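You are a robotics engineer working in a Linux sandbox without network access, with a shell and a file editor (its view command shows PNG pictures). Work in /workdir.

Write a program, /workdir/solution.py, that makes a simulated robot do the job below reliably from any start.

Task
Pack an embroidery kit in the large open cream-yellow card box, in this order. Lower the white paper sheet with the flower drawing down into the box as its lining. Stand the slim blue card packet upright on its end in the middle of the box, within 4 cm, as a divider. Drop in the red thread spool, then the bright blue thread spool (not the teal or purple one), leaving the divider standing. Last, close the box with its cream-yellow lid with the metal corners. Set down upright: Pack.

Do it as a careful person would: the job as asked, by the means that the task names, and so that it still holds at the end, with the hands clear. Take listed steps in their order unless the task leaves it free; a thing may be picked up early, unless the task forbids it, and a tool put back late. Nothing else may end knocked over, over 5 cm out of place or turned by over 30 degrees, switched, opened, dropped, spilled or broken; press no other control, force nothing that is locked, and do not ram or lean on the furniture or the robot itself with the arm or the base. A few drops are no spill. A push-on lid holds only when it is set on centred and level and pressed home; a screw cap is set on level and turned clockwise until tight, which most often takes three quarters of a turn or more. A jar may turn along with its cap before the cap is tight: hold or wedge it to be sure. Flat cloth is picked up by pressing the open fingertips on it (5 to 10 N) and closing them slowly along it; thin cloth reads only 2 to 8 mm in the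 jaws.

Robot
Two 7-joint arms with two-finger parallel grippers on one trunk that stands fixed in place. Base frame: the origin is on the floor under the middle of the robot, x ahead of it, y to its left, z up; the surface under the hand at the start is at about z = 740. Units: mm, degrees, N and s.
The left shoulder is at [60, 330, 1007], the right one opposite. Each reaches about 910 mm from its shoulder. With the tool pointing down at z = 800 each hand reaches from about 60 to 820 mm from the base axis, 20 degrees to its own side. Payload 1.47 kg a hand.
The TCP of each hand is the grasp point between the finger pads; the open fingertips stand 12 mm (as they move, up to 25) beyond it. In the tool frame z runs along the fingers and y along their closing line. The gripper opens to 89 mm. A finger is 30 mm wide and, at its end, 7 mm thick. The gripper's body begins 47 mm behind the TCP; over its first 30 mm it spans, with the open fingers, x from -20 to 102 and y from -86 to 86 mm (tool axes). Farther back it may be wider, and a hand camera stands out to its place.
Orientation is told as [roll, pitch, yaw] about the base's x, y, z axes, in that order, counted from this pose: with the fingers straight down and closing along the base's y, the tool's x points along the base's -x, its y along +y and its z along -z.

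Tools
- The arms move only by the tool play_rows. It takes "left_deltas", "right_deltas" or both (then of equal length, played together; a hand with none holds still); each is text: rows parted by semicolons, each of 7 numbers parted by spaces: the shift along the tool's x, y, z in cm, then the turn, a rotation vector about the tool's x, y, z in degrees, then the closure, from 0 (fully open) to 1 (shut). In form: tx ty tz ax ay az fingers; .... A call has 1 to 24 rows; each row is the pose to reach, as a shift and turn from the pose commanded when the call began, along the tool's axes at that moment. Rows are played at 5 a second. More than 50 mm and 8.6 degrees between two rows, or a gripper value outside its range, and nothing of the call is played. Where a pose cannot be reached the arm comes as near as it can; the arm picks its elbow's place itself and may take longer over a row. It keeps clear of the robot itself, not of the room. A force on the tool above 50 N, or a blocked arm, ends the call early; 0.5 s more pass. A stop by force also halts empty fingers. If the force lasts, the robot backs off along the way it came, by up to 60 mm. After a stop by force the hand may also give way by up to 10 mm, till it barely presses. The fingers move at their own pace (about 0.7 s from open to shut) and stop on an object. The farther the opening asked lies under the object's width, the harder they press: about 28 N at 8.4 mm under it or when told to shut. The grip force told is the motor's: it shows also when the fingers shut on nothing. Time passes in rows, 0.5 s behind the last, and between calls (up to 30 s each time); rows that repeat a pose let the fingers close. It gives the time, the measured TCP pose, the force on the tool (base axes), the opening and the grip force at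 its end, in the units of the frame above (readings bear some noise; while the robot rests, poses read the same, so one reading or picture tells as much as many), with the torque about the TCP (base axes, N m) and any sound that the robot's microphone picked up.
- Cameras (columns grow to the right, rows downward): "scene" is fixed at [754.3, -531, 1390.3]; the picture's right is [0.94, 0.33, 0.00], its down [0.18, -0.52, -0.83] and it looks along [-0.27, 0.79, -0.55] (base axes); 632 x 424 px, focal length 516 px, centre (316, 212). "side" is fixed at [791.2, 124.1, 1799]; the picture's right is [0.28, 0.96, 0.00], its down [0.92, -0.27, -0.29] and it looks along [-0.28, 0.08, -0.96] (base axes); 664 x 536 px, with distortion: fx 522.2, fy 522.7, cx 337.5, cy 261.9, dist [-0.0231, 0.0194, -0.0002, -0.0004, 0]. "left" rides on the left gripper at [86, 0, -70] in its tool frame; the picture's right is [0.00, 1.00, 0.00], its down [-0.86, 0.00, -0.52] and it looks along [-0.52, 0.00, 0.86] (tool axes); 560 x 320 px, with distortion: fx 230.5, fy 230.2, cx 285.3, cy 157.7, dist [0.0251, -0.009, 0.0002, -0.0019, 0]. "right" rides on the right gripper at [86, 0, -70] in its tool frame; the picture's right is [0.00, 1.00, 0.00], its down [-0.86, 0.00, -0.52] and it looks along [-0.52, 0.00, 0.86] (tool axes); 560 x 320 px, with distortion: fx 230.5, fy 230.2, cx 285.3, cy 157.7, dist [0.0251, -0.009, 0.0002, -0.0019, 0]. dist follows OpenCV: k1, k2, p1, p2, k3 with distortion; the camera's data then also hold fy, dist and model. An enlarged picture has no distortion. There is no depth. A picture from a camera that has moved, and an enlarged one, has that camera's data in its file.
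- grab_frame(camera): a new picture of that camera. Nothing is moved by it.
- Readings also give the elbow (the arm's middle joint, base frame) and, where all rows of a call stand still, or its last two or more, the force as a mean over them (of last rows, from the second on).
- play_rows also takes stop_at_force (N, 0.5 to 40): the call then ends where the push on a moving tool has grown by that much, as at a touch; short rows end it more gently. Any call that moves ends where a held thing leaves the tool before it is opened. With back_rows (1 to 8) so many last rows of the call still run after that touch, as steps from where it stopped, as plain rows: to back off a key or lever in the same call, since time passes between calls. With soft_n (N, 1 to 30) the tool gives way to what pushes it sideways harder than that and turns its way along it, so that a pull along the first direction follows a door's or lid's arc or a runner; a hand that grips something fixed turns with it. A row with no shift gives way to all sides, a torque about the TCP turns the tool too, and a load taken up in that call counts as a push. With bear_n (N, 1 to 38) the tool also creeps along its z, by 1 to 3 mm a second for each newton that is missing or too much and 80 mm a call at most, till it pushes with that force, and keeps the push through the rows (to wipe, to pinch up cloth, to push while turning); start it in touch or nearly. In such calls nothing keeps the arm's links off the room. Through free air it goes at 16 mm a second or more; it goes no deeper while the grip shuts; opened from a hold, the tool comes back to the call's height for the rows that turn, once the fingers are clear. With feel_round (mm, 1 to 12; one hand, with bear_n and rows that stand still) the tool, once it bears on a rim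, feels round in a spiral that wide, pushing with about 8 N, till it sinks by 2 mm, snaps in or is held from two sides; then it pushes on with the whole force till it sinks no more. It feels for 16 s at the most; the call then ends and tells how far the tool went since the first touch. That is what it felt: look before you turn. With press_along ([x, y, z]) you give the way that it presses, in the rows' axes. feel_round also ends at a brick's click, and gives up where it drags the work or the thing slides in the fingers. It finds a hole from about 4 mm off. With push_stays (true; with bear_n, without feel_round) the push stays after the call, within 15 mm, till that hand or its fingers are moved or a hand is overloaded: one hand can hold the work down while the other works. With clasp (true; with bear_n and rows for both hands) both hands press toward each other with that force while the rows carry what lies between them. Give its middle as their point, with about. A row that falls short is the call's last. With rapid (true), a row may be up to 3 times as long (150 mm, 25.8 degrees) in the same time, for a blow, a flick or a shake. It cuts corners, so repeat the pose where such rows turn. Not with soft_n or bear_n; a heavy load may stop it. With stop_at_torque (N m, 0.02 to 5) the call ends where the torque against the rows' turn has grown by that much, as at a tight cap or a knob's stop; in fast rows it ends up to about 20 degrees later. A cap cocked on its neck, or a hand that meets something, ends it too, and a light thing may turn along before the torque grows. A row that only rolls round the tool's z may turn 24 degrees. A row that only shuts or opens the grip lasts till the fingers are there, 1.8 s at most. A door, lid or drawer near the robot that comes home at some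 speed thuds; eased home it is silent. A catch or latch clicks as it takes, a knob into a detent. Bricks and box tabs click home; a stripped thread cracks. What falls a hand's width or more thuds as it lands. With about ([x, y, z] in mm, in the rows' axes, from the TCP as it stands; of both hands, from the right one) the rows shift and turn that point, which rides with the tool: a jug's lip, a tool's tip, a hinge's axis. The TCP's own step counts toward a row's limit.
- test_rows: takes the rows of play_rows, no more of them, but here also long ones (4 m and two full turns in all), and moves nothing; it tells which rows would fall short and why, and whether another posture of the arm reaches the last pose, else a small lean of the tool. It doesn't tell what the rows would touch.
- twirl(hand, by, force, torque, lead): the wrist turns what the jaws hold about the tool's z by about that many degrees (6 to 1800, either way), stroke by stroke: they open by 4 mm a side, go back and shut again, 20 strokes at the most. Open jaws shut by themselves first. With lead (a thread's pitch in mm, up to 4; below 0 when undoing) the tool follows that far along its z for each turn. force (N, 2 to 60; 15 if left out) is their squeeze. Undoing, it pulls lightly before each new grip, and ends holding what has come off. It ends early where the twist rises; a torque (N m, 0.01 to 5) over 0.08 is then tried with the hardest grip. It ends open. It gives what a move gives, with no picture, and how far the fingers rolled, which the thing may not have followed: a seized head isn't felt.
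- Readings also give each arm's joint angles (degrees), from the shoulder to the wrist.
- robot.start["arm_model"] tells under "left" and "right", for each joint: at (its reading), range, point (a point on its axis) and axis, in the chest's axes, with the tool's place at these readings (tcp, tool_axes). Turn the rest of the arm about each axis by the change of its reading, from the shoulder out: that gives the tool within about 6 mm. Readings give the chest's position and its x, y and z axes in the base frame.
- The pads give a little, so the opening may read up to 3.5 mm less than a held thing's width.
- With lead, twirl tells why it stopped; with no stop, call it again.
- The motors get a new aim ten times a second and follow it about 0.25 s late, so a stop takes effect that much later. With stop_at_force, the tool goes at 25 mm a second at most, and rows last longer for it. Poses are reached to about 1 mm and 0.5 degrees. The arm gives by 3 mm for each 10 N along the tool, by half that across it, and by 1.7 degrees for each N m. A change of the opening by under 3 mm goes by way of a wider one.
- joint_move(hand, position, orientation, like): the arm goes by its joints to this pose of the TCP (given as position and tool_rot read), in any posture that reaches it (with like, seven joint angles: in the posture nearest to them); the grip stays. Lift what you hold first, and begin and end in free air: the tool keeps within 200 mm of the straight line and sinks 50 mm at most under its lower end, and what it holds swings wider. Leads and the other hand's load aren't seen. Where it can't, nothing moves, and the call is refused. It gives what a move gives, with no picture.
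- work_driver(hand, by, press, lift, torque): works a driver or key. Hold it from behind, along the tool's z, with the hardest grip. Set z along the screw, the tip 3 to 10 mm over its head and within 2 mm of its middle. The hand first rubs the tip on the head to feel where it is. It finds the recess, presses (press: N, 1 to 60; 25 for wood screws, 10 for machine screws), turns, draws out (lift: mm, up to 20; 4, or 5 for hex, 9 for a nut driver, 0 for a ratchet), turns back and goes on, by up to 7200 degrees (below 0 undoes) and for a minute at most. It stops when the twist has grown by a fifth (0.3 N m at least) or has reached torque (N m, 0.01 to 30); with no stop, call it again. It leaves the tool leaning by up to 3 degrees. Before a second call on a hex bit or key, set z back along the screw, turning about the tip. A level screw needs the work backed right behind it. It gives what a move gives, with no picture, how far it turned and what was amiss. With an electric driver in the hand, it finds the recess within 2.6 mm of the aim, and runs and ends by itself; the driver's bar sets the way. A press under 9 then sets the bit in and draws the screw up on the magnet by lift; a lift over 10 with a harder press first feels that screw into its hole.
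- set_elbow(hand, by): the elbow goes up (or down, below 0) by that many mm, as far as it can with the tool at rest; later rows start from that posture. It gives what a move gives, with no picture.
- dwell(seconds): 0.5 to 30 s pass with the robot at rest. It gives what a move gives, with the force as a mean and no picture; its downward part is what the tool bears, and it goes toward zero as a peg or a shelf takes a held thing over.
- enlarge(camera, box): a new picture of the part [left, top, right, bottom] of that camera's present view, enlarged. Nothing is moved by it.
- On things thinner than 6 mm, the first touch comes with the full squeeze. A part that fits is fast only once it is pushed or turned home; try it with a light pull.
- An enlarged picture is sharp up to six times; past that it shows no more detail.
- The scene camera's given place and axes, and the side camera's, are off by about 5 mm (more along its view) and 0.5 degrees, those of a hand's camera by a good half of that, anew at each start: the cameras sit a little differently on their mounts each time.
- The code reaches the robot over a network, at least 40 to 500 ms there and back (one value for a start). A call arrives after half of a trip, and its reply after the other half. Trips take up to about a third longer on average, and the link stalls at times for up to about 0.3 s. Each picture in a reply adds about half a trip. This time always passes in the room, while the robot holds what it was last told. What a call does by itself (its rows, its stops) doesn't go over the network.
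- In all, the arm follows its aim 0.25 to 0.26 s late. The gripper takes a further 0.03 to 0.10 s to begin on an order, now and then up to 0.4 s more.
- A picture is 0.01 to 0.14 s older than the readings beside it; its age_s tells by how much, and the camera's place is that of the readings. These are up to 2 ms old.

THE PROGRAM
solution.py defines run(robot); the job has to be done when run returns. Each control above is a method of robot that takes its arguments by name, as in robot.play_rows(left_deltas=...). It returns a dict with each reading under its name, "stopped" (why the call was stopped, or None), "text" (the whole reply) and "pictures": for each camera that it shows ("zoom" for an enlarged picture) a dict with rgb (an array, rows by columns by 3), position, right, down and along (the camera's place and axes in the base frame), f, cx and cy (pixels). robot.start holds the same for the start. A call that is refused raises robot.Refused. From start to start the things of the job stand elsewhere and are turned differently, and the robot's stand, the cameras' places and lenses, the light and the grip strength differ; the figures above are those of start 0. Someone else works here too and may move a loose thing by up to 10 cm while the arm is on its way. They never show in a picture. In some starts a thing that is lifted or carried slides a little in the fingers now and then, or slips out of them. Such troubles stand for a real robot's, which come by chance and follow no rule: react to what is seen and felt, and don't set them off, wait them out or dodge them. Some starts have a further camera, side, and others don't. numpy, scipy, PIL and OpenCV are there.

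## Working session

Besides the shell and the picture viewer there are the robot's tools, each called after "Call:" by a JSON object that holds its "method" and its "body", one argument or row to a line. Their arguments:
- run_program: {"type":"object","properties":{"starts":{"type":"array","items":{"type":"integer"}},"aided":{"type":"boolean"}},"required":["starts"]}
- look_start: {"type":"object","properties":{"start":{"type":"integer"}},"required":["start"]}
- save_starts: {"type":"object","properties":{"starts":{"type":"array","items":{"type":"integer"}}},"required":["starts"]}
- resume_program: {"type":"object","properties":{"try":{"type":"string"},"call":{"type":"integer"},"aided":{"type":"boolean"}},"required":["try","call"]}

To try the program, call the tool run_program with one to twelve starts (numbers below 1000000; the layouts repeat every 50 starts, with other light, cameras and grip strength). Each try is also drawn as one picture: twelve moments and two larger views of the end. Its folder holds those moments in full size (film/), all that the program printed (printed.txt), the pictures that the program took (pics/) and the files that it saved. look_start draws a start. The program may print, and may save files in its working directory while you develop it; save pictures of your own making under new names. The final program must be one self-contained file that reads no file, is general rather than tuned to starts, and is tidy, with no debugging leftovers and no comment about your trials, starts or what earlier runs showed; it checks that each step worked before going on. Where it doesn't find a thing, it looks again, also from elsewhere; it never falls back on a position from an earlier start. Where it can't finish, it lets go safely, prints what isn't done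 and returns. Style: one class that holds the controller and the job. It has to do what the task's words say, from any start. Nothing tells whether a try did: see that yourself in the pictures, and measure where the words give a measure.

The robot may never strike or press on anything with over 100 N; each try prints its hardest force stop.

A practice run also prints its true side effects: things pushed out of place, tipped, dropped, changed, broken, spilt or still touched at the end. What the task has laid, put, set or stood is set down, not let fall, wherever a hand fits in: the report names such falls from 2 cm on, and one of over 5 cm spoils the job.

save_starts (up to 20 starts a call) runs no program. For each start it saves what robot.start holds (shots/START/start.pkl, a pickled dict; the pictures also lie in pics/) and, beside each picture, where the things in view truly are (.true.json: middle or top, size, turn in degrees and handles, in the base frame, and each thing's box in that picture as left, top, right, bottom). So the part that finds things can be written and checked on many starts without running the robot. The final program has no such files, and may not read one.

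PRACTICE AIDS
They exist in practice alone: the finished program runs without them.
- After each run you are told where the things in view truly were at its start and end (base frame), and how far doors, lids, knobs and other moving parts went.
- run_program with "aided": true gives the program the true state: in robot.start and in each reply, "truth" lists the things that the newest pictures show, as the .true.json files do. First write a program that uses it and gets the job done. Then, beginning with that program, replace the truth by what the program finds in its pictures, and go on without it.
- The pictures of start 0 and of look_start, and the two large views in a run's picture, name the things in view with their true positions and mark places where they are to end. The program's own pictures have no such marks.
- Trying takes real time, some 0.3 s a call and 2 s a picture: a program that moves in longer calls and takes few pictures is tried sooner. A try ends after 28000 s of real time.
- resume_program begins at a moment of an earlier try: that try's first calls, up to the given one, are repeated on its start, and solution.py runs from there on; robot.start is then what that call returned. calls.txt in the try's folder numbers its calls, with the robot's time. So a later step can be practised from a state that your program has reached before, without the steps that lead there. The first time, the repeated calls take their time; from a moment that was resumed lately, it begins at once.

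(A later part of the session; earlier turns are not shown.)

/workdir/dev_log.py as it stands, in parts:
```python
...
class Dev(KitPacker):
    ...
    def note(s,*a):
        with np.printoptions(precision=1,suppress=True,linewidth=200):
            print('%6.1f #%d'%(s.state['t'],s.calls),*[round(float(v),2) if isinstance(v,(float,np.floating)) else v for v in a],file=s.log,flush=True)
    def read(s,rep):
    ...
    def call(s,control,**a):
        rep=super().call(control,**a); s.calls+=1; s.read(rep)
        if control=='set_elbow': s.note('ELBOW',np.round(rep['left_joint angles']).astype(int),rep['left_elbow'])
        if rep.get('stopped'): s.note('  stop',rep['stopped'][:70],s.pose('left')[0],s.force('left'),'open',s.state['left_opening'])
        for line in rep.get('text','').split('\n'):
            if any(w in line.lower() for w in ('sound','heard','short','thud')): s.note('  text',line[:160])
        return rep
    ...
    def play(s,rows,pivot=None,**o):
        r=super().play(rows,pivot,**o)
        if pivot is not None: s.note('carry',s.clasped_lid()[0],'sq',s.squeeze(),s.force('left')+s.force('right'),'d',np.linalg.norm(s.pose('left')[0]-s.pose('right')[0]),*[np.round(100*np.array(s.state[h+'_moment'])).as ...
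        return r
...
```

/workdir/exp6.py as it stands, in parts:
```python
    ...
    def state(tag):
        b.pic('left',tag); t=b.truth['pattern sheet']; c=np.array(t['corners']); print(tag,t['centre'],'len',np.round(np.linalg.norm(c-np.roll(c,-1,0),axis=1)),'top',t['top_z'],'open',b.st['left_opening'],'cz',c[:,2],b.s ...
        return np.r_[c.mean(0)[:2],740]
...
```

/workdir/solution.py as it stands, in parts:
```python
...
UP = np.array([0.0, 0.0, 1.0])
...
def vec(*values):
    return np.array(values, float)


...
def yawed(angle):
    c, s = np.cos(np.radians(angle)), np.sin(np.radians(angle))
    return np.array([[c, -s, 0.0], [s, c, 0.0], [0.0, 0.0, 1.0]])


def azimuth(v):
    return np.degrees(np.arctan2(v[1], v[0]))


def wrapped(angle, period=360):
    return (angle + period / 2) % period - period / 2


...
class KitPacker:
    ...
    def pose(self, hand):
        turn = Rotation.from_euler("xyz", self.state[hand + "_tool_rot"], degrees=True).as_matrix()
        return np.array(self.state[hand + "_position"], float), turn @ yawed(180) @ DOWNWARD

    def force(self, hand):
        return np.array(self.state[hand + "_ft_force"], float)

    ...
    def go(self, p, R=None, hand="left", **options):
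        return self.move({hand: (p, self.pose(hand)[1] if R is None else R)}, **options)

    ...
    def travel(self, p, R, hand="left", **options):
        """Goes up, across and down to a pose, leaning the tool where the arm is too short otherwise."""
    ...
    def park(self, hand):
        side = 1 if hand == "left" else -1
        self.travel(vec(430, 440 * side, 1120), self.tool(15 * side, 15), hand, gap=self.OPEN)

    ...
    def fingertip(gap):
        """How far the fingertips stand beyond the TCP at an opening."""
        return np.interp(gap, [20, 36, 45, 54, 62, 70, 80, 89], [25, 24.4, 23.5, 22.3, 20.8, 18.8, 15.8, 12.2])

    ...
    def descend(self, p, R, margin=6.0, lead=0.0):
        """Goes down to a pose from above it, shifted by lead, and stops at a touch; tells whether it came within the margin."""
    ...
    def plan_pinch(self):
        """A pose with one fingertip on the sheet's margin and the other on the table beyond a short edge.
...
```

View /workdir/runs/053_start116/film.png

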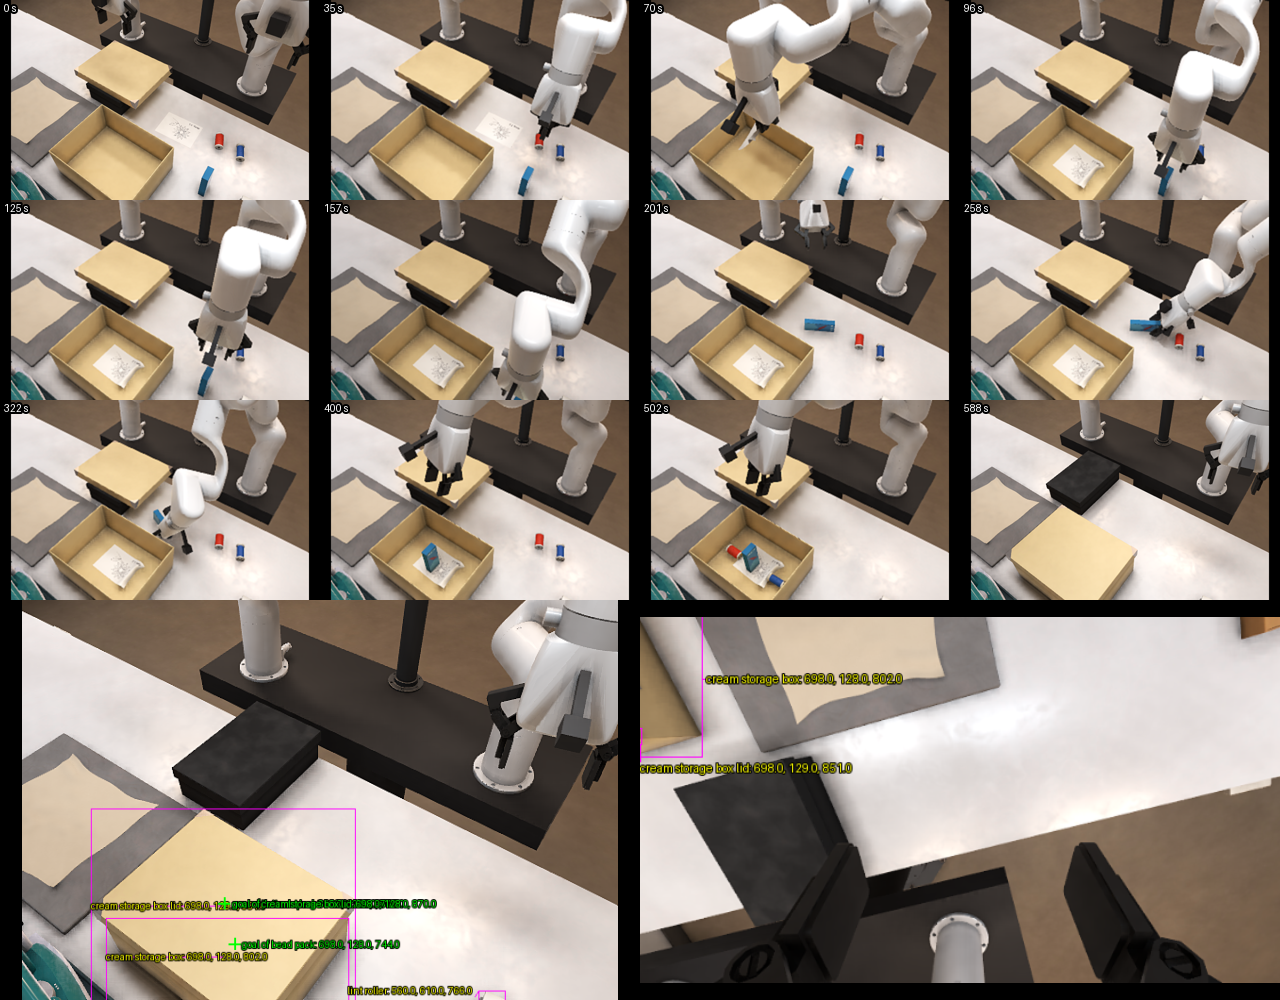

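```bash
cd /workdir; sed -n '/ #3[5-9] /,/ #19[0-9] /p' runs/053_start116/log.txt | grep -v redness | sed 's/  */ /g; s/ cpu.*//' | cut -c1-170 | head -120; echo; tail -22 runs/053_start118/log.txt | sed 's/  */ /g' | cut -c1-190
```

```text
 90.2 #35 see box [8] [690.2 120.9 802. ] 0 m 0 s 0 err [0.2 0.9 0. 0.1]
 90.2 #35 lined True
 90.2 #35 DONE ['sheet'] [-8 11 30 88 -7 62 5]
 90.2 #35 plan grasp the packet [582.9 392. 833. ] head 4 lean 0 gap 56.0 cost 0.0 room 45.79
 94.1 #38 see packet [9] [582.5 391.7 795. ] 5 m 0.83 s 1.0 err [-0.5 0.7 0. -0.2]
 105.5 #43 stop stopped in row 7 (left hand): the held thing left the tool; the comman [583.7 391. 944.8] [-0.7 0.1 1.7] open 0.0
 111.3 #47 see box [10] [690.4 121.2 802. ] 0 m 0 s 0 err [0.4 1.2 0. 0.1]
 111.3 #47 lined True
 111.3 #47 see packet [10] [583.6 393.1 795. ] 12 m 0.8 s 1.0 err [-0.4 3.1 0. 7.5]
 111.3 #47 plan look at the packet [528.9 573.2 959.8] head -73 lean 57 gap None cost 1.44 room 99.0
 117.9 #50 see packet [cross] [583.9 391.8 795. ] 192 m 0.76 s 1.0 err [-0.1 1.8 0. 6.7] top [0. 0. 1.]
 117.9 #50 DONE ['sheet'] [ -51 32 4 86 44 96 -129]
 117.9 #50 plan grasp the packet [583.9 391.8 833. ] head 12 lean 0 gap 56.0 cost 0.0 room 44.8
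 125.5 #54 see packet [12] [583.4 391. 795. ] 185 m 0.75 s 1.0 err [-0.6 1. 0. 0. ]
 138.3 #59 TRUE packet [669. 400. 767.] 175.0 tilt 84
 138.3 #59 stop stopped in row 8 (left hand): the held thing left the tool; the comman [581.4 389.5 992.3] [ 0.1 0.9 -0.1] open 0.0
 138.3 #59 text heard: thud
 142.2 #62 see box [13] [690.5 121.3 802. ] 0 m 0 s 0 err [0.5 1.3 0. 0.1]
 142.2 #62 lined True
 142.2 #62 see packet [13] [668.5 405.7 762. ] 8 m 0.83 s 1.0 err [-0.5 5.7 -5. 12.5]
 142.2 #62 plan look at the packet [555. 555.8 926.8] head -53 lean 57 gap None cost 1.67 room 99.0
 147.9 #65 see packet [cross] [670.8 398.3 762. ] 0 m 0.52 s 1.0 err [ 1.8 -1.7 -5. 5. ] top [1. 0. 0.]
 147.9 #65 DONE ['sheet'] [ -32 23 -15 107 63 79 -129]
 147.9 #65 plan grasp the packet [670.8 398.3 767.5] head 0 lean 0 gap 56.0 cost 70.0 room 51.05
 155.6 #69 see packet [15] [669. 401.1 762. ] 184 m 0.8 s 1.0 err [ 0. 1.1 -5. 9. ]
 164.8 #72 TRUE packet [669. 399. 767.] 179.0 tilt 84
 169.0 #74 TRUE packet [672. 399. 989.] 179.0 tilt 84
 169.0 #74 plan set the packet down [429.2 201.5 779.5] head 120 lean 0 gap 0 cost -11.61 room 74.03
 172.9 #75 TRUE packet [425. 200. 993.] -64.0 tilt 84
 173.9 #76 TRUE packet [431. 199. 955.] -63.0 tilt 85
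 179.3 #77 TRUE packet [431. 199. 834.] -62.0 tilt 85
 182.1 #78 TRUE packet [431. 201. 779.] -64.0 tilt 84
 184.7 #79 TRUE packet [430. 199. 767.] -63.0 tilt 85
 184.7 #79 stop stopped in row 10 (left hand): the force on the tool changed by as muc [428.7 201. 766.6] [-0.7 -0.1 0.3] open 19.4
 188.7 #81 TRUE packet [429. 200. 762.] -134.0 tilt 90
 197.6 #85 see box [16] [690.2 121.2 802. ] 0 m 0 s 0 err [0.2 1.2 0. 0.1]
 197.6 #85 lined True
 197.6 #85 see packet [16] [425.4 202.5 762. ] 303 m 0.68 s 0.68 err [-3.6 2.5 0. 76.9]
 197.6 #85 plan look at the packet [282.9 79.6 926.8] head 41 lean 57 gap None cost 2.06 room 56.56
 202.6 #88 see packet [cross] [429.1 200.4 762. ] 121 m 0.63 s 1.0 err [ 0.1 0.4 0. 75. ] top [-0.5 0.9 0. ]
 202.6 #88 DONE ['sheet'] [ 42 -3 37 138 -45 84 141]
 202.6 #88 plan grasp the packet [408.1 235.3 771.6] head 121 lean 35 gap 56.0 cost 4.22 room 11.21
 211.3 #92 see packet [18] [430.1 201.1 762. ] 120 m 0.89 s 1.0 err [ 1.1 1.1 0. 74.3]
 220.6 #95 TRUE packet [431. 201. 762.] 30.0 tilt 90
 224.1 #97 TRUE packet [419. 218. 762.] 122.0 tilt 90
 224.1 #97 stop stopped in row 10 (left hand): the held thing left the tool; the comma [411.8 236.4 935.6] [0.1 0.3 0.8] open 0.0
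 231.3 #101 see box [19] [690.3 121.6 802. ] 0 m 0 s 0 err [0.3 1.6 0. 0.2]
 231.3 #101 lined True
 231.3 #101 MISS packet [19]
 235.5 #104 see packet [20] [419.3 218.6 762. ] 123 m 0.86 s 1.0 err [0.3 0.6 0. 0.5]
 235.5 #104 plan look at the packet [281.1 90.8 926.8] head 43 lean 57 gap None cost 2.18 room 56.56
 242.0 #108 see packet [cross] [419.3 218.6 762. ] 122 m 0.79 s 1.0 err [0.3 0.6 0. 0.4] top [-0.5 0.8 0. ]
 242.0 #108 DONE ['sheet'] [ 49 -4 30 139 -44 85 142]
 242.0 #108 plan grasp the packet [397.5 253. 771.6] head 122 lean 35 gap 56.0 cost 1.93 room 17.11
 250.7 #112 see packet [22] [419.9 218.6 762. ] 122 m 0.89 s 1.0 err [0.9 0.6 0. 0.5]
 260.9 #115 TRUE packet [420. 219. 762.] 32.0 tilt 90
 265.0 #117 TRUE packet [418. 219. 983.] 25.0 tilt 90
 265.0 #117 plan set the packet down [425.9 210.4 847.7] head -70 lean 55 gap 0 cost 0.97 room 82.1
 269.6 #118 TRUE packet [459. 146. 762.] -25.0 tilt 90
 269.6 #118 stop stopped in row 19 (left hand): the held thing left the tool; the comma [416.8 225.2 988.7] [-0.8 -0.1 -0.5] open 0.0
 269.6 #118 text heard: thud
 283.6 #124 see box [23] [690.1 120.8 802. ] 0 m 0 s 0 err [0.1 0.8 0. 0. ]
 283.6 #124 lined True
 283.6 #124 MISS packet [23]
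 287.5 #127 MISS packet [24]
 292.6 #131 MISS packet [25]
 299.3 #135 see packet [26] [459.8 146.4 762. ] 67 m 0.68 s 1.0 err [ 0.8 0.4 0. -88.5]
 299.3 #135 plan look at the packet [278.4 96.6 926.8] head 15 lean 57 gap None cost 3.19 room 56.56
 306.0 #139 see packet [cross] [459.5 146.7 762. ] 65 m 0.65 s 1.0 err [ 0.5 0.7 0. -89.6] top [0.4 0.9 0. ]
 306.0 #139 DONE ['sheet'] [ 47 -27 34 160 -51 60 126]
 306.0 #139 plan grasp the packet [475.9 182.4 771.5] head 65 lean 25 gap 46.0 cost 8.87 room 12.78
 314.9 #143 see packet [28] [459.3 145.9 762. ] 65 m 0.85 s 1.0 err [ 0.3 -0.1 0. -89.6]
 324.5 #146 TRUE packet [459. 146. 762.] 154.0 tilt 90
 328.3 #148 TRUE packet [459. 145. 981.] 131.0 tilt 90
 328.3 #148 plan set the packet down [430.9 210.8 846.2] head -100 lean 65 gap 0 cost 2.95 room 57.32
 333.6 #149 TRUE packet [429. 203. 953.] -100.0 tilt 0
 334.6 #150 TRUE packet [428. 203. 915.] -100.0 tilt 0
 339.6 #151 TRUE packet [430. 202. 808.] -100.0 tilt 0
 342.4 #152 TRUE packet [429. 202. 795.] -100.0 tilt 0
 342.4 #152 stop stopped in row 11 (left hand): the force on the tool changed by as muc [430.9 210.9 833.2] [-0.8 -0.4 0.4] open 19.5
 352.9 #158 see box [29] [690.4 120.2 802. ] 0 m 0 s 0 err [ 0.4 0.2 0. -0.1]
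 352.9 #158 lined True
 352.9 #158 MISS packet [29]
 356.8 #161 see packet [30] [430.5 204.4 795. ] 80 m 0.91 s 1.0 err [0.5 1.4 0. 0.2]
 356.8 #161 plan look at the packet [255.2 136.1 959.8] head 21 lean 57 gap None cost 2.99 room 93.67
 360.4 #164 see packet [cross] [430.6 204.3 795. ] 80 m 0.78 s 1.0 err [ 0.6 1.3 0. -0.3] top [0. 0. 1.]
 360.4 #164 DONE ['sheet'] [ 50 -41 36 162 -36 68 116]
 360.4 #164 plan grasp the packet [430.6 204.3 833. ] head 80 lean 0 gap 56.0 cost 0.0 room 68.0
 367.5 #168 see packet [32] [431.1 203. 795. ] 80 m 0.81 s 1.0 err [ 1.1 -0. 0. 0.1]
 379.4 #173 TRUE packet [430. 204. 952.] -100.0 tilt 0
 379.4 #173 plan set the packet down [690.4 106.2 849. ] head 0 lean 0 gap 0 cost 0.0 room 48.04
 382.4 #174 TRUE packet [691. 100. 950.] 180.0 tilt 2
 382.4 #175 see box [33] [689.7 119.4 802. ] 0 m 0 s 0 err [-0.3 -0.6 0. -0.3]
 383.9 #176 TRUE packet [688. 107. 915.] 179.0 tilt 1
 388.9 #177 TRUE packet [690. 106. 809.] 180.0 tilt 1
 391.3 #178 TRUE packet [690. 106. 800.] 180.0 tilt 0
 391.3 #178 stop stopped in row 9 (left hand): the force on the tool changed by as much [690.5 106.3 838.7] [-0.3 0.6 1.5] open 19.5
 400.1 #184 see box [34] [690.2 121.2 802. ] 0 m 0 s 0 err [0.2 1.2 0. 0. ]
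 400.1 #184 lined True
 400.1 #184 see packet [34] [690.4 106.2 799. ] 0 m 0.76 s 1.0 err [ 0.4 -0.8 0. 0.1]
 400.1 #184 DONE ['packet', 'sheet'] [ 27 10 -10 87 2 62 -2]
 400.1 #184 plan grasp the red spool [399.9 350.8 767.3] head 24 lean 0 gap 56.0 cost 2.65 room 15.75
 404.9 #187 see red spool [35] [400. 350.5 755. ] 24 m 0.77 s 1.0 err [-0. 0.5 0. 0. ]
 418.1 #192 TRUE red spool [399. 348. 974.] 24 tilt 91

 324.6 #135 carry [705. 159.9 865.1] sq 22.62 [-0.1 -0.4 -0.6] d 279.02 [28 19 1] [-35 -8 -1] 64.7 64.5
 325.7 #136 TRUE lid [701. 158. 880.] -86.0 tilt 3
 325.7 #136 carry [704.5 159.2 861.4] sq 22.39 [-0.2 0.5 0.5] d 278.69 [28 12 -8] [-33 -10 1] 64.7 64.5
 326.8 #137 TRUE lid [702. 158. 878.] -86.0 tilt 2
 326.8 #137 carry [704.9 159.3 859. ] sq 21.89 [-0.5 -0.4 -1.5] d 278.84 [29 13 11] [-32 -9 -4] 64.7 64.5
 327.9 #138 TRUE lid [702. 158. 875.] -86.0 tilt 1
 327.9 #138 carry [704.9 159.1 856.1] sq 21.91 [-0.4 0.1 -0.7] d 279.07 [30 15 1] [-28 -11 -5] 64.4 64.5
 329.0 #139 TRUE lid [702. 159. 871.] -86.0 tilt 0
 329.0 #139 carry [704.4 159.4 852.2] sq 22.71 [-0.1 -0.1 -0.5] d 278.84 [28 8 2] [-34 -11 -2] 64.8 64.7
 330.0 #140 TRUE lid [703. 158. 871.] -86.0 tilt 1
 330.0 #140 carry [705.7 158.9 851.9] sq 21.92 [-0.3 0.9 0.5] d 278.65 [29 4 8] [-34 -2 -6] 64.8 64.7
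 331.1 #141 TRUE lid [703. 158. 866.] -86.0 tilt 0
 331.1 #141 carry [705.7 158.7 847.2] sq 21.74 [ 0.1 -1. -2.5] d 278.63 [27 14 5] [-32 -11 -10] 64.8 64.7
 332.1 #142 TRUE lid [702. 158. 862.] -86.0 tilt 0
 332.1 #142 carry [705. 158.2 843.4] sq 22.33 [1.3 1.6 1. ] d 278.76 [25 11 1] [-33 -5 -7] 64.8 64.5
 333.0 #143 TRUE lid [702. 159. 860.] -86.0 tilt 1
 333.0 #143 carry [704.3 158.9 840.6] sq 21.94 [ 0.1 -0.5 -1.2] d 279.02 [ 30 15 -13] [-31 -17 9] 64.8 64.5
 335.5 #144 TRUE lid [702. 158. 851.] -86.0 tilt 0
 335.5 #144 carry [705. 159.1 832.2] sq 21.91 [-3.5 -1.5 7.3] d 278.69 [16 16 -8] [-26 -1 5] 65.3 65.0
 335.5 #144 nest (-1, 9) True
 337.3 #145 stop stopped in row 4 (right hand): the held thing left the tool; the comma [667. 297. 861.8] [ 0.4 1. -0.4] open 63.5
 349.4 #151 see lid [25] [703.1 157.2 851. ] 94 m 0.86 s 0.57 err [ 2.1 -0.8 0. -0.1] cpu 0.09
```

```bash
cd /workdir; cat sv.py; for s in 85 86 88 114 112 117; do echo == $s; grep -n "TRUE sheet\|pinch \|lower the sheet" runs/053_start$s/log.txt | sed 's/  */ /g; s/ cpu.*//' | cut -c1-150; grep "lined" -B1 runs/053_start$s/log.txt | head -1 | cut -c1-50; done
```

```text
"""sv.py run:view[,view..] ... : draw views with masks and the believed outlines"""
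from ph import *
ims=[]; masks=('box','packet','red spool','blue spool') if '-m' in sys.argv else ()
for a in sys.argv[1:]:
    if a[0]=='-': continue
    r,ns=a.split(':'); r=r.replace('_','_start')
    for n in ns.split(','):
        k,v=full(vf(r,int(n))); ims.append(draw(k,v,[(n,t) for n,t in k.things.items() if n!='sheet'] if '-n' not in sys.argv else [],masks=masks,size=(480,274) if '-l' not in sys.argv else (700,400)))
mont(ims,3 if '-l' not in sys.argv else 2)
== 85
1: 0.0 #0 TRUE sheet [380. 249.8 740. ] 4.09 tilt 1.0
17: 41.0 #19 plan pinch the sheet [374.3 309.1 760.8] head 12 lean 0 gap 66 cost 9.15 room 16.61
20: 65.5 #28 TRUE sheet [387.8 258.8 740. ] 4.31 tilt 35.0
21: 67.1 #29 TRUE sheet [384. 256.8 740. ] 7.54 tilt 35.0
22: 67.1 #29 pinch 66 True 1.6
23: 70.3 #30 TRUE sheet [380.2 266.2 917. ] 9.23 tilt 91.0
24: 70.3 #30 plan lower the sheet into the box [600.2 208.3 782.6] head 19 lean 7 gap None cost 1.66 room 17.64
25: 73.2 #31 TRUE sheet [620. 171.2 917. ] 16.44 tilt 95.0
26: 73.2 #32 TRUE sheet [619.5 171.8 913. ] 15.38 tilt 99.0
28: 75.1 #33 TRUE sheet [639. 108. 851.] 15.64 tilt 99.0
29: 80.7 #34 TRUE sheet [626. 148.5 744. ] 16.7 tilt 95.0
30: 83.9 #35 TRUE sheet [621. 160. 744.] 15.11 tilt 34.0
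31: 87.0 #36 TRUE sheet [616.2 160.5 744. ] 20.09 tilt 25.0
43: 124.7 #53 TRUE sheet [616.5 157.2 744. ] 22.43 tilt 39.0
112: 276.4 #127 TRUE sheet [619. 158.2 744. ] 21.28 tilt 39.0
118: 277.8 #128 TRUE sheet [624. 163.2 744. ] 21.28 tilt 39.0
  93.0 #40 see box [10] [610.2 159.1 802. ] 4 m 0 
== 86
1: 0.0 #0 TRUE sheet [480. 249.8 740. ] 4.09 tilt 1.0
15: 42.0 #14 plan pinch the sheet [473.3 312.3 760.8] head 4 lean 0 gap 66 cost 0.0 room 23.72
18: 70.9 #23 TRUE sheet [481.8 275. 746. ] 19.73 tilt 77.0
19: 72.8 #24 TRUE sheet [479.2 275.5 761. ] 18.79 tilt 77.0
21: 75.3 #26 TRUE sheet [482.2 275.2 766. ] 19.13 tilt 78.0
22: 75.3 #26 pinch 66 True 4.9
23: 78.6 #27 TRUE sheet [482.2 275.2 995. ] 18.43 tilt 78.0
24: 78.6 #27 plan lower the sheet into the box [707.4 195.8 781. ] head -1 lean 0 gap None cost 1.32 room 17.0
25: 82.7 #28 TRUE sheet [709.8 163.5 993. ] 14.31 tilt 82.0
27: 85.9 #30 TRUE sheet [ 654.8 133.5 1080. ] 69.86 tilt 118.0
29: 88.8 #32 TRUE sheet [712.2 170. 992. ] 18.96 tilt 89.0
30: 90.9 #33 TRUE sheet [711. 104.5 932. ] 18.85 tilt 86.0
31: 96.7 #34 TRUE sheet [710.8 145.8 822. ] 19.27 tilt 84.0
32: 100.6 #35 TRUE sheet [711.8 169. 760. ] 18.75 tilt 83.0
33: 109.7 #36 TRUE sheet [719. 146.8 745. ] 9.77 tilt 38.0
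45: 151.5 #53 TRUE sheet [716.2 144. 744. ] 11.25 tilt 43.0
116: 338.3 #130 TRUE sheet [721.5 144.2 744. ] 9.15 tilt 41.0
123: 339.8 #131 TRUE sheet [726. 148.8 744. ] 9.15 tilt 41.0
 117.4 #40 see box [9] [720.4 144.7 802. ] -1 m 0 
== 88
1: 0.0 #0 TRUE sheet [480. 249.8 740. ] 4.09 tilt 1.0
15: 39.3 #15 plan pinch the sheet [473.5 310.3 760.8] head 4 lean 0 gap 66 cost 0.0 room 23.48
18: 66.5 #24 TRUE sheet [508.2 273.8 743. ] 33.79 tilt 47.0
19: 68.2 #25 TRUE sheet [509.2 271.8 759. ] 33.19 tilt 48.0
20: 68.2 #25 pinch 66 True 4.3
21: 71.3 #26 TRUE sheet [514. 272. 963.] 30.74 tilt 76.0
22: 71.3 #26 plan lower the sheet into the box [724.3 219.5 781. ] head 0 lean 0 gap None cost 1.32 room 17.0
23: 74.4 #27 TRUE sheet [768.5 184. 976. ] 27.76 tilt 65.0
24: 74.4 #28 TRUE sheet [768.5 184.2 973. ] 28.05 tilt 66.0
26: 76.6 #29 TRUE sheet [765. 116.5 912. ] 27.76 tilt 65.0
27: 82.1 #30 TRUE sheet [765.5 158. 794. ] 27.76 tilt 72.0
28: 85.7 #31 TRUE sheet [762.2 180.8 744. ] 26.42 tilt 61.0
29: 88.8 #32 TRUE sheet [756.2 172.5 752. ] 22.9 tilt 45.0
42: 134.6 #56 TRUE sheet [742.8 165. 744. ] 36.64 tilt 64.0
116: 307.2 #134 TRUE sheet [746.8 166.8 744. ] 36.34 tilt 64.0
123: 308.7 #135 TRUE sheet [752.2 172. 744. ] 36.64 tilt 64.0
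  95.8 #36 see box [8] [738.3 169.9 802. ] 0 m 0 s
== 114
1: 0.0 #0 TRUE sheet [430. 249.8 740. ] 4.09 tilt 1.0
15: 37.1 #15 plan pinch the sheet [425.7 311.9 760.8] head -4 lean 0 gap 66 cost 7.11 room 16.89
18: 61.1 #24 TRUE sheet [433.8 274. 747. ] 14.69 tilt 68.0
19: 62.8 #25 TRUE sheet [427.5 269.5 740. ] 5.96 tilt 60.0
20: 62.8 #25 pinch 66 True 1.4
21: 65.7 #26 TRUE sheet [424. 269.5 951. ] 2.73 tilt 84.0
22: 65.7 #26 plan lower the sheet into the box [716.9 188.3 782.6] head 2 lean 7 gap None cost 1.81 room 18.85
23: 69.1 #27 TRUE sheet [726.2 146.8 947. ] 9.54 tilt 90.0
25: 71.8 #29 TRUE sheet [ 670. 110.2 1052. ] -5.84 tilt 100.0
27: 74.4 #31 TRUE sheet [728.2 150.8 947. ] 9.54 tilt 91.0
28: 76.0 #32 TRUE sheet [724. 80.8 888. ] 9.46 tilt 91.0
29: 82.2 #33 TRUE sheet [723.8 122.8 776. ] 9.54 tilt 91.0
30: 85.7 #34 TRUE sheet [726.2 145.2 744. ] 13.48 tilt 63.0
31: 88.7 #35 TRUE sheet [735.2 135. 746. ] 22.54 tilt 41.0
32: 90.4 #36 TRUE sheet [740.2 133. 744. ] 22.29 tilt 47.0
43: 120.8 #51 TRUE sheet [735.8 134.5 746. ] 23.16 tilt 39.0
45: 123.2 #52 TRUE sheet [738.8 131.8 753. ] 23.54 tilt 31.0
48: 126.7 #54 TRUE sheet [737. 131.5 748. ] 23.9 tilt 36.0
125: 288.2 #135 TRUE sheet [746.2 137.8 748. ] 24.33 tilt 36.0
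  94.4 #39 see box [9] [726.8 138.9 802. ] 2 m 0 s
== 112
1: 0.0 #0 TRUE sheet [430. 249.8 740. ] 4.09 tilt 1.0
15: 36.0 #14 plan pinch the sheet [424.9 311. 760.8] head 4 lean 0 gap 66 cost 0.0 room 24.26
18: 64.4 #23 TRUE sheet [429.2 264.5 743. ] 4.69 tilt 17.0
19: 66.1 #24 TRUE sheet [428.5 263.8 740. ] 6.63 tilt 35.0
20: 66.1 #24 pinch 66 True 1.6
21: 69.2 #25 TRUE sheet [426.8 288.2 893. ] 8.37 tilt 115.0
22: 69.2 #25 plan lower the sheet into the box [675.7 220.9 781. ] head 0 lean 0 gap None cost 1.32 room 17.0
23: 72.4 #26 TRUE sheet [676. 194.8 895. ] 4.33 tilt 113.0
25: 74.5 #28 TRUE sheet [676.5 128. 837. ] 4.62 tilt 112.0
26: 80.0 #29 TRUE sheet [675.8 161.8 744. ] 3.2 tilt 94.0
27: 83.5 #30 TRUE sheet [679.2 172.8 744. ] 2.04 tilt 29.0
28: 91.5 #31 TRUE sheet [678.5 168.8 744. ] -0.28 tilt 17.0
40: 129.9 #48 TRUE sheet [678.5 168.2 744. ] 89.17 tilt 25.0
115: 295.9 #125 TRUE sheet [686.5 176.2 744. ] 89.17 tilt 26.0
  98.4 #35 see box [8] [690.2 171.1 802. ] 0 m 0 s
== 117
1: 0.0 #0 TRUE sheet [430. 249.8 740. ] 4.09 tilt 1.0
15: 36.6 #14 plan pinch the sheet [425.9 310.5 760.8] head 3 lean 0 gap 66 cost 0.0 room 20.81
18: 60.7 #23 TRUE sheet [430.5 262.2 740. ] 2.11 tilt 26.0
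19: 62.4 #24 TRUE sheet [428.5 261.8 740. ] 3.83 tilt 35.0
20: 62.4 #24 pinch 66 True 1.3
21: 65.5 #25 TRUE sheet [426.2 272.8 906. ] 9.7 tilt 102.0
22: 65.5 #25 plan lower the sheet into the box [655.8 231.2 781. ] head -1 lean 0 gap None cost 1.32 room 17.0
23: 69.1 #26 TRUE sheet [653. 196.8 907. ] 4.96 tilt 101.0
25: 71.1 #28 TRUE sheet [653.2 129.5 847. ] 4.69 tilt 102.0
26: 76.6 #29 TRUE sheet [654. 169.8 744. ] 3.83 tilt 94.0
27: 80.0 #30 TRUE sheet [655.8 182.8 744. ] -0.29 tilt 30.0
28: 88.9 #31 TRUE sheet [654.8 178.5 744. ] 86.15 tilt 22.0
112: 289.5 #125 TRUE sheet [661.2 184.8 744. ] 86.13 tilt 24.0
  95.8 #35 see box [8] [669.5 180.8 802. ] -1 m 0 
```

```bash
cd /workdir; for s in 85 86 88 114 112 117; do grep "see box" runs/053_start$s/log.txt | sed 's/  */ /g' | cut -d' ' -f6 | tr '\n' ' '; echo; done; python sv.py -n 053_85:10,20 053_86:9,21 053_88:8,21 053_114:9,21 053_112:8,17 053_117:8,17; ls runs/053_start88/film
```

```text
[1, [9] [10] [12] [13] [15] [16] [18] [19] [21] 
[1, [8] [9] [11] [12] [14] [15] [18] [19] [21] 
[1, [7] [8] [11] [12] [14] [15] [18] [19] [21] 
[1, [8] [9] [11] [12] [14] [15] [18] [19] [21] 
[1, [7] [8] [10] [11] [13] [14] [16] [17] [19] 
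[1, [7] [8] [10] [11] [13] [14] [16] [17] [19] 
00_0s.png
01_21s.png
02_43s.png
03_67s.png
04_89s.png
05_110s.png
06_142s.png
07_169s.png
08_203s.png
09_246s.png
10_293s.png
11_337s.png
```

View /workdir/m.png

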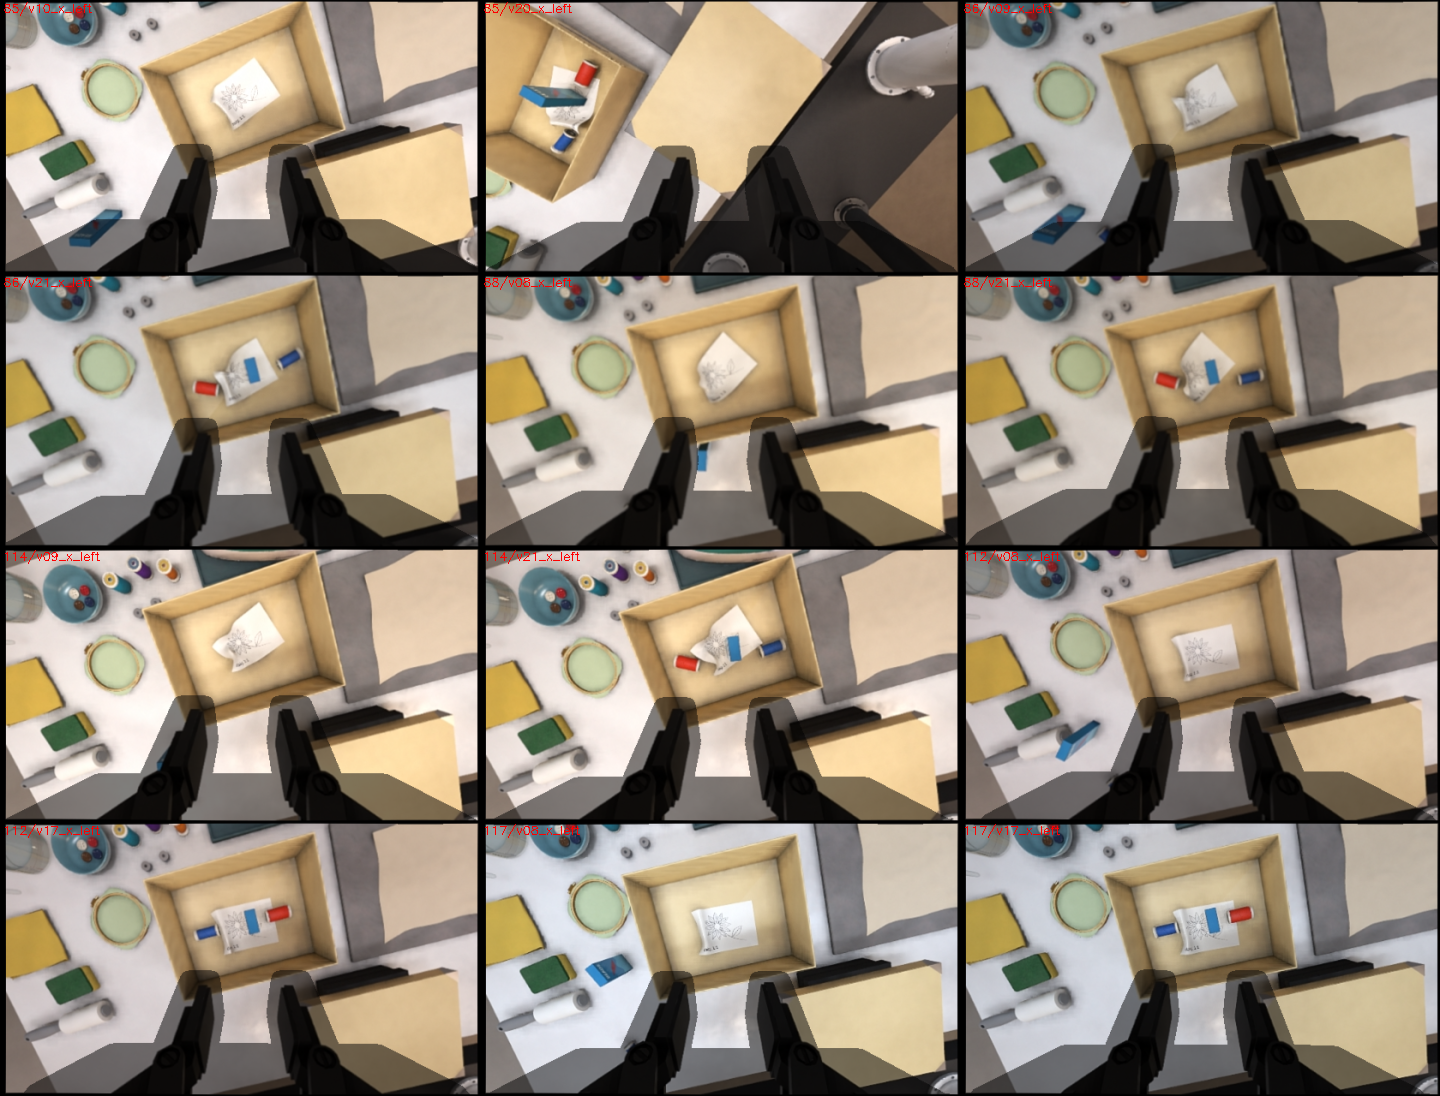

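```bash
cd /workdir; cat > t7.py <<'E'
import glob,re,sys,numpy as np
for r in sorted(sum([glob.glob('runs/%s_*'%a) for a in sys.argv[1:]],[])):
    L=open(r+'/log.txt').read().split('\n')
    T=[(i,l) for i,l in enumerate(L) if 'TRUE sheet' in l]
    def P(l):
        m=re.search(r'\[([^\]]*)\] +(\S+) tilt (\S+)',l); return np.r_[np.array(m.group(1).split(),float),float(m.group(2)),float(m.group(3))]
    ip=[i for i,l in enumerate(L) if re.search(r'#\d+ pinch ',l)]
    pl=[(i,l) for i,l in enumerate(L) if 'plan pinch' in l]
    if not ip: continue
    i=ip[0]; l=[l for j,l in pl if j<i][-1]
    m=re.search(r'\[([^\]]*)\] head (\S+).*cost (\S+)',l); g=np.array(m.group(1).split(),float)
    j0=[j for j,l in pl if j<i][-1]
    a=P([l for j,l in T if j<=j0+2][-1]); b=P([l for j,l in T if j<i][-1]); e=P(T[-1][1])
    c,s=np.cos(np.radians(a[3])),np.sin(np.radians(a[3])); d=g[:2]-a[:2]
    print(r[5:].ljust(13),'sheet',a[:2].round(),'off %5.1f %5.1f'%(d@[c,s],d@[-s,c]),'head',m.group(2).rjust(4),'|',L[i].split()[-2:],'dyaw %4.0f h %3.0f'%((b[3]-a[3]+45)%90-45,b[4]),'| end h %3.0f'%e[4],'n',len(ip))
E
python t7.py 045 046 052 053
```

```text
045_start19   sheet [430. 250.] off   0.9  61.3 head    4 | ['True', '1.3'] dyaw   -0 h  35 | end h  19 n 1
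045_start22   sheet [430. 200.] off  -2.1  59.5 head    4 | ['True', '1.8'] dyaw   -1 h  34 | end h  27 n 1
045_start23   sheet [380. 300.] off  -1.0 -57.7 head -177 | ['True', '1.6'] dyaw    1 h  37 | end h  26 n 1
045_start25   sheet [380. 300.] off   2.0  59.7 head    3 | ['True', '1.5'] dyaw   -0 h  34 | end h  16 n 1
045_start32   sheet [430. 300.] off  -1.2  60.1 head    4 | ['True', '1.5'] dyaw    0 h  36 | end h  15 n 1
045_start33   sheet [430. 250.] off   1.9  61.7 head    4 | ['True', '1.7'] dyaw    0 h  35 | end h  15 n 1
045_start34   sheet [380. 300.] off  -0.7  62.2 head    5 | ['True', '1.6'] dyaw   19 h  46 | end h  40 n 1
045_start35   sheet [380. 250.] off  -3.7  61.7 head   11 | ['True', '1.8'] dyaw    7 h  37 | end h  22 n 1
045_start36   sheet [480. 250.] off  -1.9  62.4 head    4 | ['True', '1.5'] dyaw   -1 h  35 | end h  16 n 1
045_start37   sheet [380. 300.] off   0.2  64.0 head    2 | ['True', '1.6'] dyaw   -1 h  36 | end h  16 n 1
045_start38   sheet [480. 250.] off   1.4  60.4 head    4 | ['True', '1.7'] dyaw   32 h  54 | end h  36 n 1
045_start39   sheet [430. 250.] off   0.9  61.5 head    4 | ['True', '1.4'] dyaw    0 h  36 | end h  15 n 1
046_start50   sheet [480. 300.] off  -1.7  63.4 head    4 | ['True', '1.6'] dyaw    0 h  34 | end h  21 n 1
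046_start51   sheet [480. 250.] off   0.1  60.5 head    4 | ['True', '1.7'] dyaw   -1 h  34 | end h  25 n 1
046_start52   sheet [480. 200.] off  -2.6  57.9 head    4 | ['True', '1.6'] dyaw   -0 h  36 | end h  24 n 1
046_start53   sheet [430. 300.] off   1.3  61.4 head    4 | ['True', '1.5'] dyaw    0 h  35 | end h  23 n 1
046_start54   sheet [430. 300.] off   0.4  60.1 head   12 | ['True', '5.2'] dyaw    4 h  44 | end h  20 n 1
046_start55   sheet [480. 250.] off  -1.1  59.9 head    4 | ['True', '1.9'] dyaw   -1 h  35 | end h  34 n 1
046_start56   sheet [430. 250.] off   1.4  57.5 head    3 | ['True', '3.3'] dyaw   41 h  60 | end h  66 n 1
046_start57   sheet [480. 250.] off  -3.3  61.8 head    4 | ['True', '1.2'] dyaw   -5 h  53 | end h  41 n 1
046_start58   sheet [380. 300.] off  -1.3  60.7 head    4 | ['True', '1.7'] dyaw   -0 h  36 | end h  21 n 1
046_start59   sheet [430. 200.] off  -0.1  62.0 head   11 | ['True', '1.7'] dyaw    8 h  35 | end h  27 n 1
046_start60   sheet [480. 250.] off  -1.3  59.6 head    4 | ['True', '1.5'] dyaw    1 h  35 | end h  29 n 1
046_start61   sheet [430. 250.] off  -1.1  62.4 head    4 | ['True', '1.5'] dyaw    0 h  34 | end h  24 n 1
052_start72   sheet [430. 200.] off  -0.5  61.0 head    3 | ['True', '1.8'] dyaw   14 h  34 | end h  24 n 1
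052_start73   sheet [380. 300.] off  -0.3 -57.3 head -175 | ['True', '1.5'] dyaw   25 h  52 | end h  44 n 1
052_start74   sheet [430. 250.] off  -1.7  61.7 head    3 | ['True', '1.6'] dyaw    1 h  35 | end h  37 n 1
052_start75   sheet [380. 300.] off  -1.0  60.3 head    4 | ['True', '1.9'] dyaw    0 h  35 | end h  29 n 1
052_start76   sheet [480. 250.] off  -2.2  61.9 head    4 | ['True', '1.7'] dyaw    1 h  35 | end h  39 n 1
052_start77   sheet [480. 200.] off  -0.6  61.4 head    4 | ['True', '2.1'] dyaw    0 h  35 | end h  20 n 1
052_start78   sheet [380. 250.] off   0.4  61.9 head    4 | ['True', '1.7'] dyaw    0 h  36 | end h  16 n 1
052_start79   sheet [480. 300.] off  -1.9  61.9 head    4 | ['True', '1.8'] dyaw    1 h  36 | end h  34 n 1
052_start80   sheet [430. 200.] off  -2.2  59.8 head    4 | ['True', '1.7'] dyaw   17 h  60 | end h  59 n 1
052_start81   sheet [430. 300.] off  -0.7  60.5 head    4 | ['True', '1.6'] dyaw    1 h  35 | end h  29 n 1
052_start83   sheet [430. 250.] off   0.7  60.5 head    4 | ['True', '1.5'] dyaw   -1 h  35 | end h  20 n 1
052_start84   sheet [380. 300.] off   0.0  60.9 head    4 | ['True', '1.6'] dyaw    0 h  35 | end h  22 n 1
053_start112  sheet [430. 250.] off  -0.7  61.4 head    4 | ['True', '1.6'] dyaw    3 h  35 | end h  26 n 1
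053_start113  sheet [430. 300.] off  -0.9  61.8 head    4 | ['True', '1.3'] dyaw    1 h  36 | end h  17 n 1
053_start114  sheet [430. 250.] off   0.1  62.2 head   -4 | ['True', '1.4'] dyaw    2 h  60 | end h  36 n 1
053_start115  sheet [380. 300.] off   0.4  60.0 head    4 | ['True', '1.8'] dyaw    0 h  37 | end h  21 n 1
053_start116  sheet [430. 200.] off  -0.5  61.7 head    4 | ['True', '2.1'] dyaw    1 h  36 | end h  18 n 1
053_start117  sheet [430. 250.] off   0.2  60.8 head    3 | ['True', '1.3'] dyaw   -0 h  35 | end h  24 n 1
053_start118  sheet [430. 300.] off   0.3  60.8 head    4 | ['True', '2.1'] dyaw    1 h  35 | end h  19 n 1
053_start85   sheet [380. 250.] off  -1.5  59.6 head   12 | ['True', '1.6'] dyaw    3 h  35 | end h  39 n 1
053_start86   sheet [480. 250.] off  -2.2  62.8 head    4 | ['True', '4.9'] dyaw   15 h  78 | end h  41 n 1
053_start87   sheet [380. 300.] off   0.9  60.0 head    3 | ['True', '1.7'] dyaw   -1 h  35 | end h  21 n 1
053_start88   sheet [480. 250.] off  -2.2  60.8 head    4 | ['True', '4.3'] dyaw   29 h  48 | end h  64 n 1
053_start89   sheet [430. 250.] off  -2.3  61.3 head    4 | ['True', '1.7'] dyaw   -1 h  35 | end h  20 n 1
```

```bash
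cd /workdir; ls runs/053_start86/film runs/053_start114/film runs/052_start80/film runs/046_start56/film | tr '\n' ' '; echo; sed -n 1,3p runs/053_start88/calls.txt | cut -c1-300; sed -n 20,27p runs/053_start88/calls.txt | cut -c1-700; cat x11.py | head -40; cat mont.py
```

```text
runs/046_start56/film: 00_0s.png 01_19s.png 02_38s.png 03_62s.png 04_82s.png 05_105s.png 06_119s.png 07_143s.png 08_169s.png 09_210s.png 10_244s.png 11_291s.png  runs/052_start80/film: 00_0s.png 01_22s.png 02_43s.png 03_69s.png 04_92s.png 05_111s.png 06_124s.png 07_153s.png 08_185s.png 09_222s.png 10_252s.png 11_285s.png  runs/053_start114/film: 00_0s.png 01_20s.png 02_49s.png 03_74s.png 04_94s.png 05_114s.png 06_135s.png 07_167s.png 08_200s.png 09_237s.png 10_279s.png 11_314s.png  runs/053_start86/film: 00_0s.png 01_23s.png 02_48s.png 03_79s.png 04_110s.png 05_133s.png 06_152s.png 07_190s.png 08_227s.png 09_277s.png 10_329s.png 11_372s.png 
1 5.5 s play_rows
2 6.8 s play_rows
3 8.6 s play_rows
20 48.9 s play_rows
21 54.3 s play_rows
22 56.0 s play_rows
23 57.1 s play_rows
24 66.5 s play_rows
25 68.2 s play_rows
26 71.3 s play_rows
27 74.4 s play_rows

class Fault(Dev):
    drops=0
    def pinch(s,g):
        ok=super().pinch(g); print('held %s h%d'%(ok,s.truth['sheet'].tilt),end='; ')
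        if ok and s.drops<1:
            s.drops+=1; rng=np.random.default_rng(int(s.truth['box'].p.sum()+s.truth['packet'].p.sum())+s.drops); p,R=s.pose('left')
            k=rng.uniform(0,0.3); q=p+(s.box_point(0,0,990)-p)*k; q[2]=rng.uniform(830,1015); s.go(vec(*p[:2],q[2])); s.go(q); s.grip(40); s.slipped=True; s.call('dwell',seconds=1.5); s.rise(990)
            t=s.truth['sheet']; C=np.array(s.raw['sheet']['corners']); print('fell %d'%q[2],np.round(t.p-g.p).astype(int),'h%d'%t.tilt,'up' if np.cross(C[1]-C[0],C[3]-C[0])[2]>0 else 'DOWN',end='; '); return False
        return ok
    def survey(s):
        super().survey(); s.CONTENTS=('sheet',)
    def close_box(s): print('end',s.truth['sheet'].p-s.truth['box'].p,'h',s.truth['sheet'].tilt)
def run(robot):
    d=Fault(robot)
    try: d.work()
    except Exception as e:
        d.note(traceback.format_exc()); print('CRASH',repr(e))
import pickle,sys,numpy as np,cv2
cam=sys.argv[1]; a,b=int(sys.argv[2]),int(sys.argv[3]); 
ims=[]
for s in range(a,b):
    d=pickle.load(open(f'shots/{s}/start.pkl','rb'))
    if cam not in d['pictures']: continue
    im=d['pictures'][cam]['rgb'][:,:,::-1].copy()
    im=cv2.resize(im,(632,424) if cam in('scene','side') else (560,320))
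    cv2.putText(im,str(s),(5,25),0,0.9,(0,255,0),2)
    ims.append(im)
while len(ims)%3: ims.append(ims[0]*0)
cv2.imwrite('m.png',np.vstack([np.hstack(ims[i:i+3]) for i in range(0,len(ims),3)]))
```

```bash
cd /workdir; cat > x16.py <<'E'

class Exp(Dev):
    def shot(s,tag):
        r=s.call('grab_frame',camera='left'); cv2.imwrite('z_%s.png'%tag,r['pictures']['left']['rgb'][130:320,150:420,::-1])
    def st(s,tag):
        C=np.array(s.raw['sheet']['corners']); p,R=s.pose('left')
        s.note('ST',tag,'open',s.state['left_opening'],'gf',s.state['left_gripper_force'],'p',p-s.p0,'F',s.force('left'),'M',np.round(100*np.array(s.state['left_moment'])).astype(int),'C',*((C-vec(*s.p0[:2],740))@yawed(s.head)).round().astype(int),'top',s.raw['sheet']['top_z']-740)
    def pinch(s,grasp):
        s.p0=grasp.p; s.head=azimuth(grasp.R[:,0])
        s.descend(grasp.p + UP * 7, grasp.R); s.go(grasp.p - UP * 13, grasp.R, step=3, stop_at_force=3)
        p, R = s.pose("left")
        s.play({"left": [(p, R, grasp.gap)] * 2}, bear_n=8); s.st('press')
        gaps=[*np.linspace(grasp.gap, 0, int(grasp.gap / 3.5))[1:], 0]
        for i in range(0,18,3):
            p, R = s.pose("left"); g0=s.gap['left']
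            s.play({"left": [(p + UP * (s.fingertip(gap) - s.fingertip(g0)), R, gap) for gap in gaps[i:i+3]]}, bear_n=8)
            s.st(str(i)); s.shot('%02d'%i)
        s.go(s.pose("left")[0] + UP * 20, step=4); s.st('up')
        t=s.truth['sheet']; print('dyaw %.0f h %.0f open %.1f'%(wrapped(t.yaw-4,90),t.tilt,s.state['left_opening']))
def run(robot):
    d=Exp(robot); d.park('right')
    for n,t in d.truth.items(): d.things[n]=Record(p=t.p.copy(),R=t.R,yaw=t.yaw)
    d.attempts['sheet']=1; g=d.plan_pinch(); d.travel(vec(*g.p[:2],882),g.R,gap=g.gap)
    t=d.truth['sheet']; d.things['sheet']=Record(p=t.p.copy(),R=t.R,yaw=t.yaw); g=d.plan_pinch(); d.pinch(g)
E
cat src/*.py dev_log.py x16.py > solution.py
```

```text
(no output)
```

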